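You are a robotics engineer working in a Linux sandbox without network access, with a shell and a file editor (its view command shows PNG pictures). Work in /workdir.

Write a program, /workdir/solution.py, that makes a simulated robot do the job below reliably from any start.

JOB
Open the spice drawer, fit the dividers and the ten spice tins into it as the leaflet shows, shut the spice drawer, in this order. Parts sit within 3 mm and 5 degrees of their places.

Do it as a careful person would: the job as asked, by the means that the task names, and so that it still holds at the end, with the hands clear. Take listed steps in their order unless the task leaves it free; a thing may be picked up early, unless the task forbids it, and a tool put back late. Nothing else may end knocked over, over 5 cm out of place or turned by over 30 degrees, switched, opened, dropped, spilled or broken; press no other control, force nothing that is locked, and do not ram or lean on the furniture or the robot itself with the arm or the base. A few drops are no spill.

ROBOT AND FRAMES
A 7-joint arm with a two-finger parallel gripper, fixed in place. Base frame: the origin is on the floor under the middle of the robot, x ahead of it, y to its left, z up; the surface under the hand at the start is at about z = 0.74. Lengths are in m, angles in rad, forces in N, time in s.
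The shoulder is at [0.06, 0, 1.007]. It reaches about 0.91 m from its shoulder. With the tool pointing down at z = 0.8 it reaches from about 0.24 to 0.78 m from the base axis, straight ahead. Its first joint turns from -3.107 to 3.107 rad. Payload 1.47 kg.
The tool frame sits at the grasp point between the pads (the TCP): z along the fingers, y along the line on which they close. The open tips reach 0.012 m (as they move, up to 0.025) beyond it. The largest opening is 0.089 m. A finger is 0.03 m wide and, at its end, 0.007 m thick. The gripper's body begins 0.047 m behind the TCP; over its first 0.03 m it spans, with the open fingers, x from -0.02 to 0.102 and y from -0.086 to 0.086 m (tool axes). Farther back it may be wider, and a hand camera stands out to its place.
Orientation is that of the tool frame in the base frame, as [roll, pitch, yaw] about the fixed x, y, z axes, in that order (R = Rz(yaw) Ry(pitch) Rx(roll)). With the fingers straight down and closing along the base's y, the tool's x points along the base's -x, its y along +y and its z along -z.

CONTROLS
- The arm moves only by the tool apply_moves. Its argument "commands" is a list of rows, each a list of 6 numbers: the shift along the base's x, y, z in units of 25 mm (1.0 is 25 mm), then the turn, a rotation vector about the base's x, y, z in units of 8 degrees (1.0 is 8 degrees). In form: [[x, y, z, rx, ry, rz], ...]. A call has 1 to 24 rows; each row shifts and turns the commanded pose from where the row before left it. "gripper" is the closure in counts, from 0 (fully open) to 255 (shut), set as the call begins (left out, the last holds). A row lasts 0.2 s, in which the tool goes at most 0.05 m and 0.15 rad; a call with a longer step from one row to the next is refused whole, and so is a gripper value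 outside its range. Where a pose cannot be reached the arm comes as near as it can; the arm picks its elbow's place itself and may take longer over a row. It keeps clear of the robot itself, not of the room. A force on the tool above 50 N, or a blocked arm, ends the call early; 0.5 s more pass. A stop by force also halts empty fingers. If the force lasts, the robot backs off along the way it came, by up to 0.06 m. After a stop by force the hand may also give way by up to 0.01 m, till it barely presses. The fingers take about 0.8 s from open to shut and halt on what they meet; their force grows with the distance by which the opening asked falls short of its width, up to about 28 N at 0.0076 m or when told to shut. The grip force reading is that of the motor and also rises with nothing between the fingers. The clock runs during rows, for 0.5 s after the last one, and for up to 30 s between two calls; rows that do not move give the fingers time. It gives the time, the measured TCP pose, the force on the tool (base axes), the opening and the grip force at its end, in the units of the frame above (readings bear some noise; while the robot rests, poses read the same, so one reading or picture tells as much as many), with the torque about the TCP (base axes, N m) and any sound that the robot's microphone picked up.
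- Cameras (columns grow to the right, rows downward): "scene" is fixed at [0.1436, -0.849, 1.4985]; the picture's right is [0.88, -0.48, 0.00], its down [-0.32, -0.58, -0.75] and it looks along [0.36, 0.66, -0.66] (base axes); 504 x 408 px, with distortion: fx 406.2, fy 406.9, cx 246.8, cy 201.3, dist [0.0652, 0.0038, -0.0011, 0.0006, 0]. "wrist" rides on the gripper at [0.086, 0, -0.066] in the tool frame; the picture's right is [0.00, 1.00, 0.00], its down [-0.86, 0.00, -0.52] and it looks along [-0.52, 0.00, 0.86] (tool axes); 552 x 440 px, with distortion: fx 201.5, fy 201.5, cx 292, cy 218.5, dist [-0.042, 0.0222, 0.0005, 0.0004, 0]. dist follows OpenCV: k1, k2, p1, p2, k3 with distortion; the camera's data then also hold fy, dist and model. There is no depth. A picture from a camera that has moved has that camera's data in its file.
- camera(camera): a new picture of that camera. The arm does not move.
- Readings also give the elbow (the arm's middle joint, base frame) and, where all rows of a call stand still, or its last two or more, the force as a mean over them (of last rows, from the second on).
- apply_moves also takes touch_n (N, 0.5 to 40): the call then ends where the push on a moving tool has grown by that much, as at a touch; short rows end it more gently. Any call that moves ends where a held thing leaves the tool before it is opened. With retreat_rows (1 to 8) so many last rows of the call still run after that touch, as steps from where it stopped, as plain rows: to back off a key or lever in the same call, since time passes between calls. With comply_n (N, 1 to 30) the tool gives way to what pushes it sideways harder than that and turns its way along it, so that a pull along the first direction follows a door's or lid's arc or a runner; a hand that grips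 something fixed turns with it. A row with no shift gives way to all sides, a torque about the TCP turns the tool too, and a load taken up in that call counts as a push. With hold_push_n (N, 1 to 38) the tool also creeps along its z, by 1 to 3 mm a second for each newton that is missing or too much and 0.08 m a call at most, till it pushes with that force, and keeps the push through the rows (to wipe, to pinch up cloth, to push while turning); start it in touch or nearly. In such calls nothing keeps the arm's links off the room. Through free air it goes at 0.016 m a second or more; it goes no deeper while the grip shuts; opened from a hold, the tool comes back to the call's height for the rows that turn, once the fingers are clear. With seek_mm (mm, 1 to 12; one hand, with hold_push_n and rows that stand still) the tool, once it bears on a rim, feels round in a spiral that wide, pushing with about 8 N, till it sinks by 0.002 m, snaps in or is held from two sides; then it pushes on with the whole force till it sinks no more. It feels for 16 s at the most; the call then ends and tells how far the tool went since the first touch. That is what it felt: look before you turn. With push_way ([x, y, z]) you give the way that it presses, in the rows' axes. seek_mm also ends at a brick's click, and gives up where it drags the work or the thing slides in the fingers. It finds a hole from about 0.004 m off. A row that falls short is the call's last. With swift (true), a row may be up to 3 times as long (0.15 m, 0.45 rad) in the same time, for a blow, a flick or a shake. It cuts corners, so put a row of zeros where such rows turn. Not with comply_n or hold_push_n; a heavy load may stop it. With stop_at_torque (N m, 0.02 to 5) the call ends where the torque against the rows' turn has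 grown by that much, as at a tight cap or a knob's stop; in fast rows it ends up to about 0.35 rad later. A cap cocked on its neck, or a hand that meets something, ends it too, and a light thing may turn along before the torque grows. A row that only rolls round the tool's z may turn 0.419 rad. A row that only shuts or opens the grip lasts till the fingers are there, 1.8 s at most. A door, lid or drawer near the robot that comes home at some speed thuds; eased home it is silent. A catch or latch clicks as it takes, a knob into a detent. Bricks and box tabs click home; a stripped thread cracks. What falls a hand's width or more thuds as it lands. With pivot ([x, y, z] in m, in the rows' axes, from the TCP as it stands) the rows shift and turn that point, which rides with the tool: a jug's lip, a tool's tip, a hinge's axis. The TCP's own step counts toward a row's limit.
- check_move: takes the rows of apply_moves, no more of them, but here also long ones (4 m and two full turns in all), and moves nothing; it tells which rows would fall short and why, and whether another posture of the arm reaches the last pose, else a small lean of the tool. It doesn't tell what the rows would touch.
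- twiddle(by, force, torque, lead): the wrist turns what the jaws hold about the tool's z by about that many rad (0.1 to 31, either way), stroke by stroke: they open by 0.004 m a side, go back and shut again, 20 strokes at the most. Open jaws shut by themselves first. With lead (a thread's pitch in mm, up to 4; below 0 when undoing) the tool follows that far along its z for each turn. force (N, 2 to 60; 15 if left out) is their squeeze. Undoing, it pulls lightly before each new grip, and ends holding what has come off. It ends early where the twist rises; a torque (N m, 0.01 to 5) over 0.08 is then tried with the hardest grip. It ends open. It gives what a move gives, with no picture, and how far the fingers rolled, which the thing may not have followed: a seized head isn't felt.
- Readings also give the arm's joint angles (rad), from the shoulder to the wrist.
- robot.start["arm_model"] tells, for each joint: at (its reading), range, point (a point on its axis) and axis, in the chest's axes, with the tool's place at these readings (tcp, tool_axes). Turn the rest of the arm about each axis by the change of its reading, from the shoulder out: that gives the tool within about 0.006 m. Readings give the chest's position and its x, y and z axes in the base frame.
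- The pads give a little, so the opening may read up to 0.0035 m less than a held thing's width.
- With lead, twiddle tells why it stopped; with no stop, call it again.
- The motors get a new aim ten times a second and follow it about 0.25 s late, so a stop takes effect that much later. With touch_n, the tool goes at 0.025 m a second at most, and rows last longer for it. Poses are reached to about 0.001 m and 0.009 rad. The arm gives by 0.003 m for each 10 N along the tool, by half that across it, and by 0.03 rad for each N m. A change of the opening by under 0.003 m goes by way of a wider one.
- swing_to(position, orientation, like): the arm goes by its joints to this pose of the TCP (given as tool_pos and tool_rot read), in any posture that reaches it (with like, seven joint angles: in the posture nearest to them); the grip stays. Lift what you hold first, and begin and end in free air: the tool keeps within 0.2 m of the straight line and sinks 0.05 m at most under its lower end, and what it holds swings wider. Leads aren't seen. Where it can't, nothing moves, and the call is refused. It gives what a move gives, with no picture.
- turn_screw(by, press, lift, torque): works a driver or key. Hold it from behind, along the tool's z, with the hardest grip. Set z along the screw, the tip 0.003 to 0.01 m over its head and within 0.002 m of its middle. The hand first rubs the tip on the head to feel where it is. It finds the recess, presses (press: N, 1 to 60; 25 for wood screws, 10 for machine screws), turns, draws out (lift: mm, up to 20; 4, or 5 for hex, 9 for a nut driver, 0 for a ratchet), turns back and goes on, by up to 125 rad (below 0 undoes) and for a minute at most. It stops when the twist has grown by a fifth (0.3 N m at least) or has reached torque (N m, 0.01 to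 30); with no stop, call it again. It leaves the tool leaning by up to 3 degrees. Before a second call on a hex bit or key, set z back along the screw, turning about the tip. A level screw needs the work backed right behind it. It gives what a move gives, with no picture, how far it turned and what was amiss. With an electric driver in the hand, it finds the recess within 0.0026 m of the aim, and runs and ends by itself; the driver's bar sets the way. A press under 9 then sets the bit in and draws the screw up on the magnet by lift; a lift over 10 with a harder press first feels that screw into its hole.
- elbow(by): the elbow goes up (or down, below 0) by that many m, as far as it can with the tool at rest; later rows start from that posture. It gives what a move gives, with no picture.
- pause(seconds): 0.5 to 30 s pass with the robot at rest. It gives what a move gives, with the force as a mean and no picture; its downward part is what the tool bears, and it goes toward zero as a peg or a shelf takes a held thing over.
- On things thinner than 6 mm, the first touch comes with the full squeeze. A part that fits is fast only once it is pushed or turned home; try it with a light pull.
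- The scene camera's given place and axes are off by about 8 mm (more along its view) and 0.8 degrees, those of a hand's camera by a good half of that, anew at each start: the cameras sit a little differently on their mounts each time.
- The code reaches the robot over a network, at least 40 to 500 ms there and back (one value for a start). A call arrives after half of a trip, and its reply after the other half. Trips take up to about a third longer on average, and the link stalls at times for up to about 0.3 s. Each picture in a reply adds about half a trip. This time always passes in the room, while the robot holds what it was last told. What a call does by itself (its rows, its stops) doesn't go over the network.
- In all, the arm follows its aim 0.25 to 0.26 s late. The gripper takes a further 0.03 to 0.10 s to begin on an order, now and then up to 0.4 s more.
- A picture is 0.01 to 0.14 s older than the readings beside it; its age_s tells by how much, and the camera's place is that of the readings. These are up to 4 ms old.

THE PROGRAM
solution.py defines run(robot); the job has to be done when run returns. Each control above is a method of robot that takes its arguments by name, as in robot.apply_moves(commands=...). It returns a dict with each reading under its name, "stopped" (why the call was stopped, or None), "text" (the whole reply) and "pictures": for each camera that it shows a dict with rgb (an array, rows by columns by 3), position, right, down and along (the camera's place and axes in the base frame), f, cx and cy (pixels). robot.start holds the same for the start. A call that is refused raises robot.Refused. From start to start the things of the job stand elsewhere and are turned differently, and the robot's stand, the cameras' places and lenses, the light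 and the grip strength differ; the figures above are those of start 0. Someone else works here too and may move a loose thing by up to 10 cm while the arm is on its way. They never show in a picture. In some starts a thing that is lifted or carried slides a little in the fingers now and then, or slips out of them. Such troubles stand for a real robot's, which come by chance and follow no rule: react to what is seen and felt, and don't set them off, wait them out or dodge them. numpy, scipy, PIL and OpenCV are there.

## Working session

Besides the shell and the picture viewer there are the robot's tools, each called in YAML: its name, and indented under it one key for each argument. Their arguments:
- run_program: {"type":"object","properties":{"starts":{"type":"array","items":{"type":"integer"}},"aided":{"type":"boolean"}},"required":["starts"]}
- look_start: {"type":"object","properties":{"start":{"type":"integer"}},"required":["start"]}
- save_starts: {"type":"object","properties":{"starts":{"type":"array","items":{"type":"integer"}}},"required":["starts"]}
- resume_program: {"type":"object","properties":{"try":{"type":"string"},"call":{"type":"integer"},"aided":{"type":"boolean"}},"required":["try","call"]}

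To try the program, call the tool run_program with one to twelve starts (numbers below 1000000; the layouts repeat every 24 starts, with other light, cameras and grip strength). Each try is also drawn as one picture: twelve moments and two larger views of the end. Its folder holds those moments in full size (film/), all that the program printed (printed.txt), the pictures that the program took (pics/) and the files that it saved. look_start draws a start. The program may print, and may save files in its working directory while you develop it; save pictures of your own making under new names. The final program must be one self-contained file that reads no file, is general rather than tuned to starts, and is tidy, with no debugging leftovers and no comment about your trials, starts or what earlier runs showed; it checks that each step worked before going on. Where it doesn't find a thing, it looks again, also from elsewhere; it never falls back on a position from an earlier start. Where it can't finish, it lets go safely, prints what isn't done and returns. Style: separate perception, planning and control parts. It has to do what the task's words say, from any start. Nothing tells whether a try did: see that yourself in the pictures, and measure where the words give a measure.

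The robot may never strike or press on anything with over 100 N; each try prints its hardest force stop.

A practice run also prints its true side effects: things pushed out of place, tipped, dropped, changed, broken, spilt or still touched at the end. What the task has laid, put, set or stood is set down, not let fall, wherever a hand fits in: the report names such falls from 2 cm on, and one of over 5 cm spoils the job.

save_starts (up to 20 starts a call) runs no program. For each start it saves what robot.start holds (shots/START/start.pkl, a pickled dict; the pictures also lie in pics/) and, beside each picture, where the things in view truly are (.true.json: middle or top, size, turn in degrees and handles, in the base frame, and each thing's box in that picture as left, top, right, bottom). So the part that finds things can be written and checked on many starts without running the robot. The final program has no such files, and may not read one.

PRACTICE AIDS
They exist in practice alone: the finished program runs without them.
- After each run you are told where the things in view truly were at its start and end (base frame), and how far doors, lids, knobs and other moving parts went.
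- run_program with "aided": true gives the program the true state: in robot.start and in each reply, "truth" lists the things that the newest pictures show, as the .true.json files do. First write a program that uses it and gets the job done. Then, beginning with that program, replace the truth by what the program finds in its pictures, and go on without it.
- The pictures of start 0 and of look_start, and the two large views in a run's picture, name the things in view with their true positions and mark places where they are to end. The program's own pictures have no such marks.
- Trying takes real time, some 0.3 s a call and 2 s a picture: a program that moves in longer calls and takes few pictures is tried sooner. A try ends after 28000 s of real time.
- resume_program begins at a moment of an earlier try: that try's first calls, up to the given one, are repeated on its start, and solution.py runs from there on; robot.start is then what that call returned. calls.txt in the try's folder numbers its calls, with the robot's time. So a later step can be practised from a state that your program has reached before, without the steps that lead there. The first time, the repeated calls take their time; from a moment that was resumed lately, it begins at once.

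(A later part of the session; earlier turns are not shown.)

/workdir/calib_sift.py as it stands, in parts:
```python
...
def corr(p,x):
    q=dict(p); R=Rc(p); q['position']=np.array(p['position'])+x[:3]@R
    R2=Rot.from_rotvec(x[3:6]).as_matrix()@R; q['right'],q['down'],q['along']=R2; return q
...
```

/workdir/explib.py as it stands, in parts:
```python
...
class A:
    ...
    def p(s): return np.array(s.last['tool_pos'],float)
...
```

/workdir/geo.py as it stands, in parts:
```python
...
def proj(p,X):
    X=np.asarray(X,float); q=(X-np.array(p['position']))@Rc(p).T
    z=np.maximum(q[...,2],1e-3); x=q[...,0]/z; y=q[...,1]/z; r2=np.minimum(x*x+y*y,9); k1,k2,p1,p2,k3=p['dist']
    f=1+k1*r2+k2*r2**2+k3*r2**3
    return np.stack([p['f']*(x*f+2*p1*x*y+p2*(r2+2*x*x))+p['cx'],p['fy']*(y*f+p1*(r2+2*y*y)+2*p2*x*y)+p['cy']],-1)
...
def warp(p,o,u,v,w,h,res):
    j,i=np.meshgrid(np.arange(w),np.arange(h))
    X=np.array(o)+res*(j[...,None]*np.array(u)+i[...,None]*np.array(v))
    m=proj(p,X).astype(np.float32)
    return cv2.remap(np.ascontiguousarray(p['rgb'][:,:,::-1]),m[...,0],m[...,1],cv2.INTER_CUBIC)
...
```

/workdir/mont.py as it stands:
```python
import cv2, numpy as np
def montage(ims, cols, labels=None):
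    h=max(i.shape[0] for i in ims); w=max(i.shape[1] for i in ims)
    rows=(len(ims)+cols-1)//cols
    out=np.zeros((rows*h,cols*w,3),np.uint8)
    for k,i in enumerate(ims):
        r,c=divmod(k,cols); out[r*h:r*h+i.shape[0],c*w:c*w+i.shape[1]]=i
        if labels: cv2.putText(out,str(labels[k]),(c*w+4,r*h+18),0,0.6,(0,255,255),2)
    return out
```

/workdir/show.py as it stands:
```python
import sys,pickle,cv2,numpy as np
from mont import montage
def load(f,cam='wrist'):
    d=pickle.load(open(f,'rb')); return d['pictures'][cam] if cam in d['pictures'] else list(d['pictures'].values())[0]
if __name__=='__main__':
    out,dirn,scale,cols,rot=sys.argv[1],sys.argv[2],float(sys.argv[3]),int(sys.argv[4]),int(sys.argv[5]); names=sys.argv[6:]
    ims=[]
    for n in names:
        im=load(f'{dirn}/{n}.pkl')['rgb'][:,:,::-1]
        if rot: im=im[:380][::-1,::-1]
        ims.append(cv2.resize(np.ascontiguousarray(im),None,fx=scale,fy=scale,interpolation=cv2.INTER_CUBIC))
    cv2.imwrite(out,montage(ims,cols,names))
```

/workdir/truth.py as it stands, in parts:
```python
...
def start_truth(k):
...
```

View /workdir/pics/a.png

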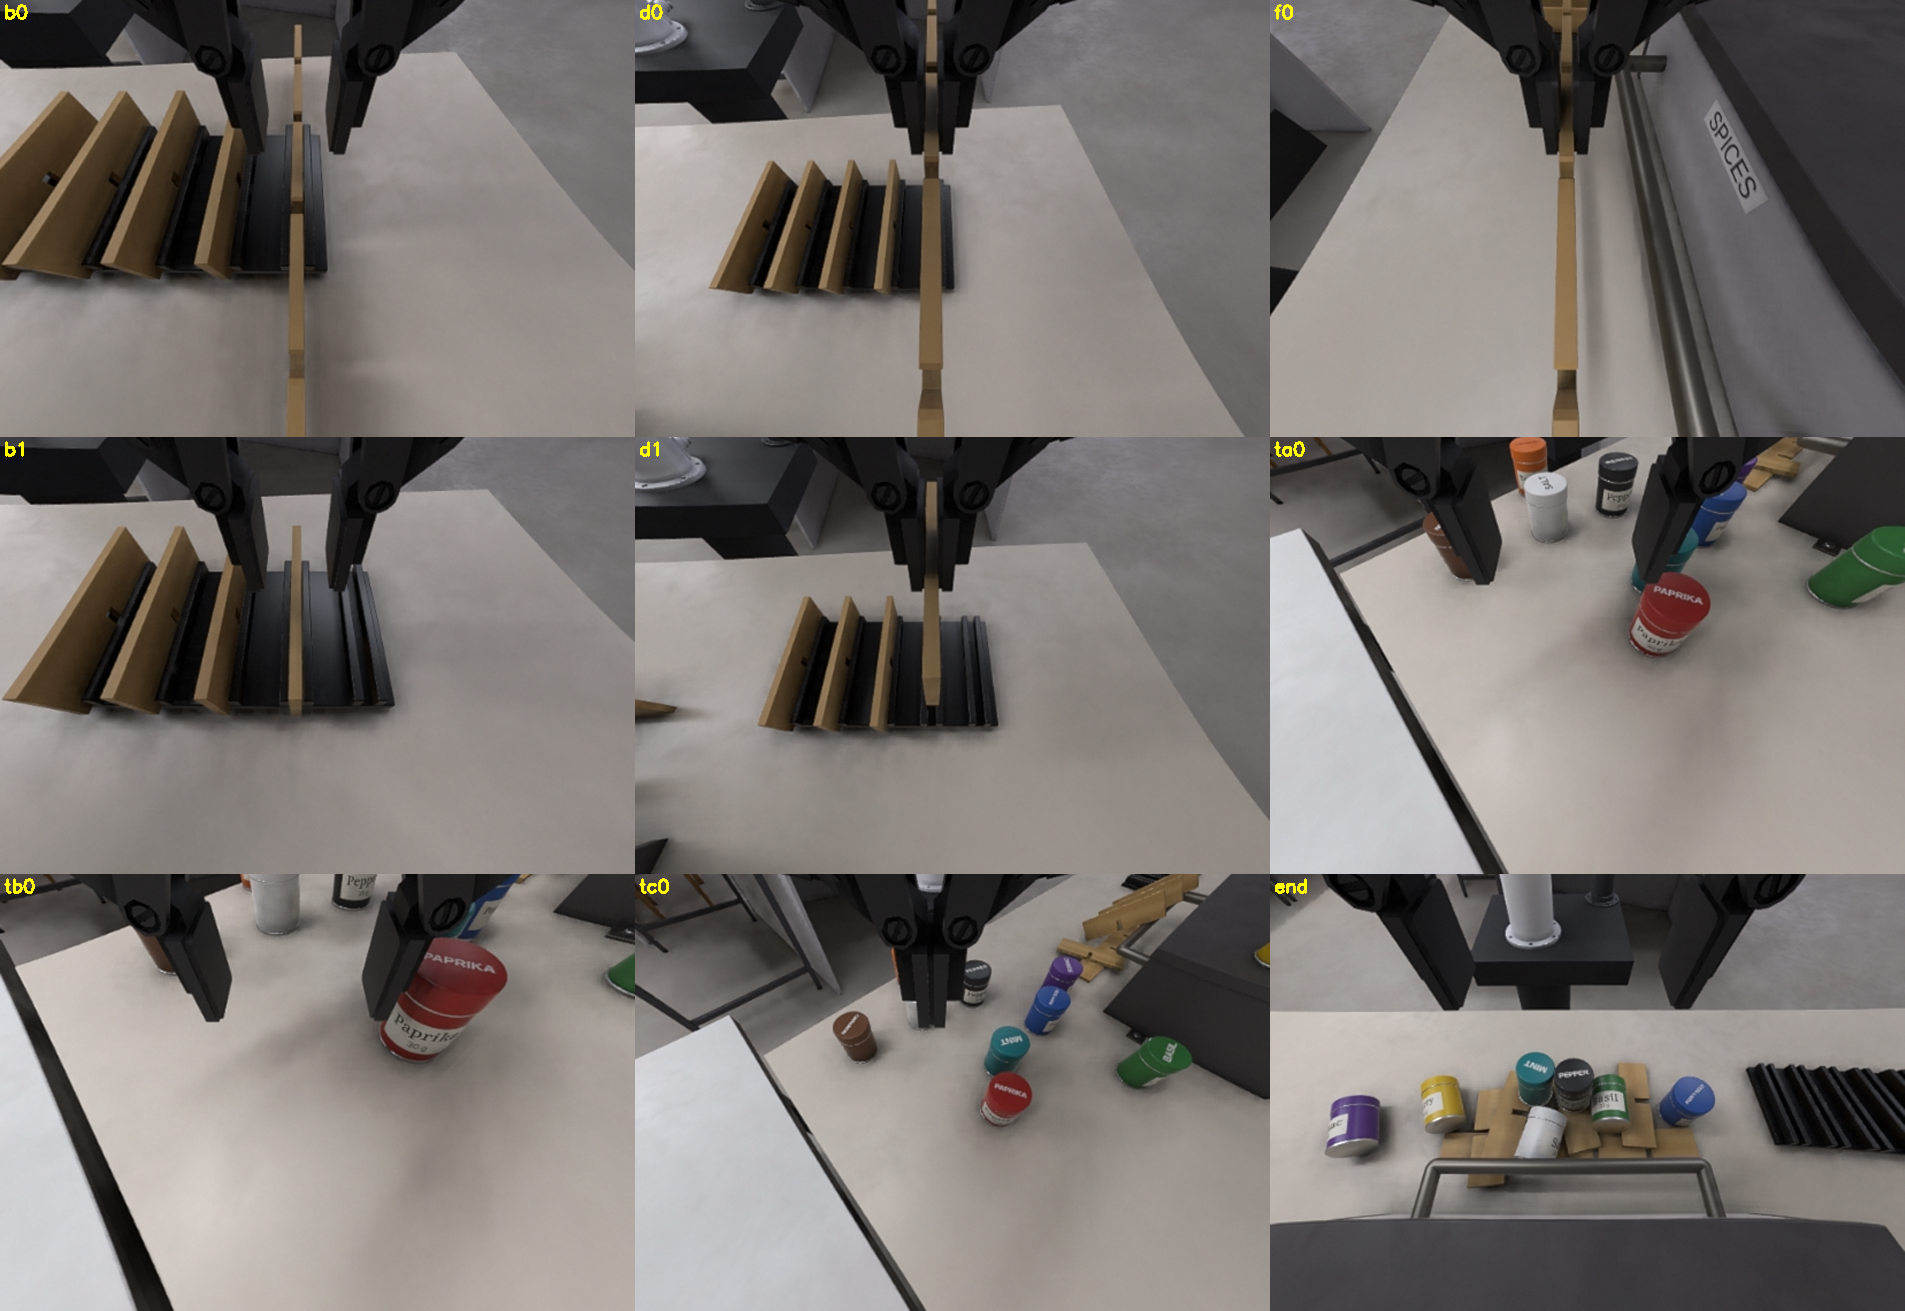

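```bash
cd /workdir; python -c "
from dimfit import *
from mont import montage
D,cam=pickle.load(open('fit22.pkl','rb'))
L=lambda r,n: corr(load(f'runs/{r}_start22/{n}.pkl'),cam)
def grid(im,x0,y0,res,step=0.01,sx=1,sy=1):
    im=im.copy(); h,w=im.shape[:2]
    for k in range(-200,200):
        v=k*step; j=int(round((v-x0)*sx/res)); i=int(round((v-y0)*sy/res))
        if 0<=j<w: cv2.line(im,(j,0),(j,8),(0,255,255),1); (k%2==0) and cv2.putText(im,str(int(round(v*1000))),(j-10,20),0,0.35,(0,255,255),1)
        if 0<=i<h: cv2.line(im,(0,i),(8,i),(0,255,255),1); (k%2==0) and cv2.putText(im,str(int(round(v*1000))),(10,i+3),0,0.35,(0,255,255),1)
    return im
br=lambda im,g=0.6:(255*(im/255.)**g).astype(np.uint8)
a=np.radians(-3.5); u=np.array([np.cos(a),np.sin(a),0]); v=np.array([-u[1],u[0],0]); c=np.array([0.479,0.444,0]); z=np.array([0,0,1.])
r=0.0004
ims=[grid(br(warp(L('006','a4'),c-0.12*v-0.07*u+z*0.76,v,u,620,350,r)),-0.12,-0.07,r),
 grid(br(warp(L('006','b4'),c-0.12*v-0.07*u+z*0.76,v,u,620,350,r)),-0.12,-0.07,r),
 grid(br(warp(L('006','e0'),np.array([0.556+0.042,0.08+0.23,0.87]),[0,-1,0],-z,620,350,r),.8),0.23,0.87,r,sx=-1,sy=-1),
 grid(br(warp(L('005','h0'),np.array([0.556+0.042,0.08+0.0,0.87]),[0,-1,0],-z,620,350,r),.8),0.0,0.87,r,sx=-1,sy=-1),
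 grid(br(warp(L('005','o2'),np.array([0.381+0.182,0.08+0.17,0.83]),[0,-1,0],-z,620,350,r),.8),0.17,0.83,r,sx=-1,sy=-1),
 grid(br(warp(L('005','o4'),np.array([0.381+0.2,0.08-0.1535,0.83]),[-1,0,0],-z,620,350,r*.6),.8),0.2,0.83,r*.6,sx=-1,sy=-1),
 grid(br(warp(L('005','o9'),c-0.07*u-0.094*v+z*0.8,u,-z,620,350,r*.6),.6),-0.07,0.8,r*.6,sy=-1),
 grid(br(warp(L('005','o7'),np.array([0.381+0.067,0.08-0.07,0.83]),[0,1,0],-z,620,350,r),.8),-0.07,0.83,r,sy=-1),
]
s=pickle.load(open('shots/13/start.pkl','rb'))['pictures']['scene']
ims.append(grid(warp(s,np.array([0.506+0.5,0.13+0.8,0.74]),[0,-1,0],[-1,0,0],620,350,0.0026),0.8,0.5,0.0026,0.05,-1,-1))
cv2.imwrite('pics/a.png',montage(ims,3))
"; python - <<'E'
import sys; sys.path.insert(0,'/workdir')
from geo import *; from truth import *
np.set_printoptions(suppress=True,precision=2,linewidth=200)
C={}; tabs=[]
for k in list(range(32))+[48,49]:
    s=pickle.load(open(f'/workdir/shots/{k}/start.pkl','rb')); T=start_truth(k); p=s['pictures']['wrist']
    d=T['spice drawer']; a=-np.array(d['axis']); a/=np.linalg.norm(a); b=np.array([-a[1],a[0],0]); h=np.array(d['handles'][0]); h[2]=0.74
    G=np.array([h+a*x+b*y for x in np.arange(-.24,0,.02) for y in np.arange(-.5,.15,.02)]); uv=proj(p,G); ok=(uv[:,0]>0)&(uv[:,0]<550)&(uv[:,1]>0)&(uv[:,1]<250)
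    if ok.sum()<50: continue
    tab=np.median(p['rgb'][uv[ok,1].astype(int),uv[ok,0].astype(int)],0); tabs.append(tab)
    for n,t in T.items():
        if n.endswith('tin'):
            X=np.array(t['centre'])+[0,0,.03]+np.array([[r*np.cos(q),r*np.sin(q),0] for r in (.006,.012) for q in np.arange(0,6.28,.4)]); uv=proj(p,X)
            if (uv[:,0]>5).all() and (uv[:,0]<545).all() and (uv[:,1]>5).all() and (uv[:,1]<240).all():
                C.setdefault(n,[]).append(np.median(p['rgb'][uv[:,1].round().astype(int),uv[:,0].round().astype(int)],0)/tab)
print(np.percentile(tabs,[0,50,100],axis=0))
for n,c in C.items(): print(n,len(c),*np.percentile(c,[10,50,90],axis=0))
E
```

```text
[[127.  109.   98. ]
 [156.5 141.  128. ]
 [197.  178.  170. ]]
paprika tin 19 [0.74 0.23 0.22] [0.85 0.3  0.3 ] [0.96 0.52 0.54]
salt tin 22 [0.98 1.01 1.1 ] [1.11 1.17 1.25] [1.17 1.24 1.35]
curry tin 15 [1.01 0.88 0.2 ] [1.08 0.96 0.29] [1.13 1.   0.34]
pepper tin 14 [0.23 0.23 0.25] [0.29 0.3  0.34] [0.41 0.42 0.46]
basil tin 19 [0.3  0.6  0.37] [0.42 0.66 0.44] [0.48 0.72 0.54]
sumac tin 16 [0.45 0.31 0.72] [0.51 0.37 0.8 ] [0.59 0.47 0.87]
poppy seed tin 15 [0.27 0.45 0.87] [0.29 0.47 0.91] [0.36 0.53 0.97]
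mint tin 14 [0.26 0.64 0.73] [0.37 0.75 0.84] [0.49 0.79 0.89]
cinnamon tin 15 [0.5  0.36 0.28] [0.55 0.4  0.32] [0.66 0.56 0.54]
turmeric tin 14 [1.02 0.54 0.22] [1.08 0.6  0.33] [1.23 0.72 0.47]
```

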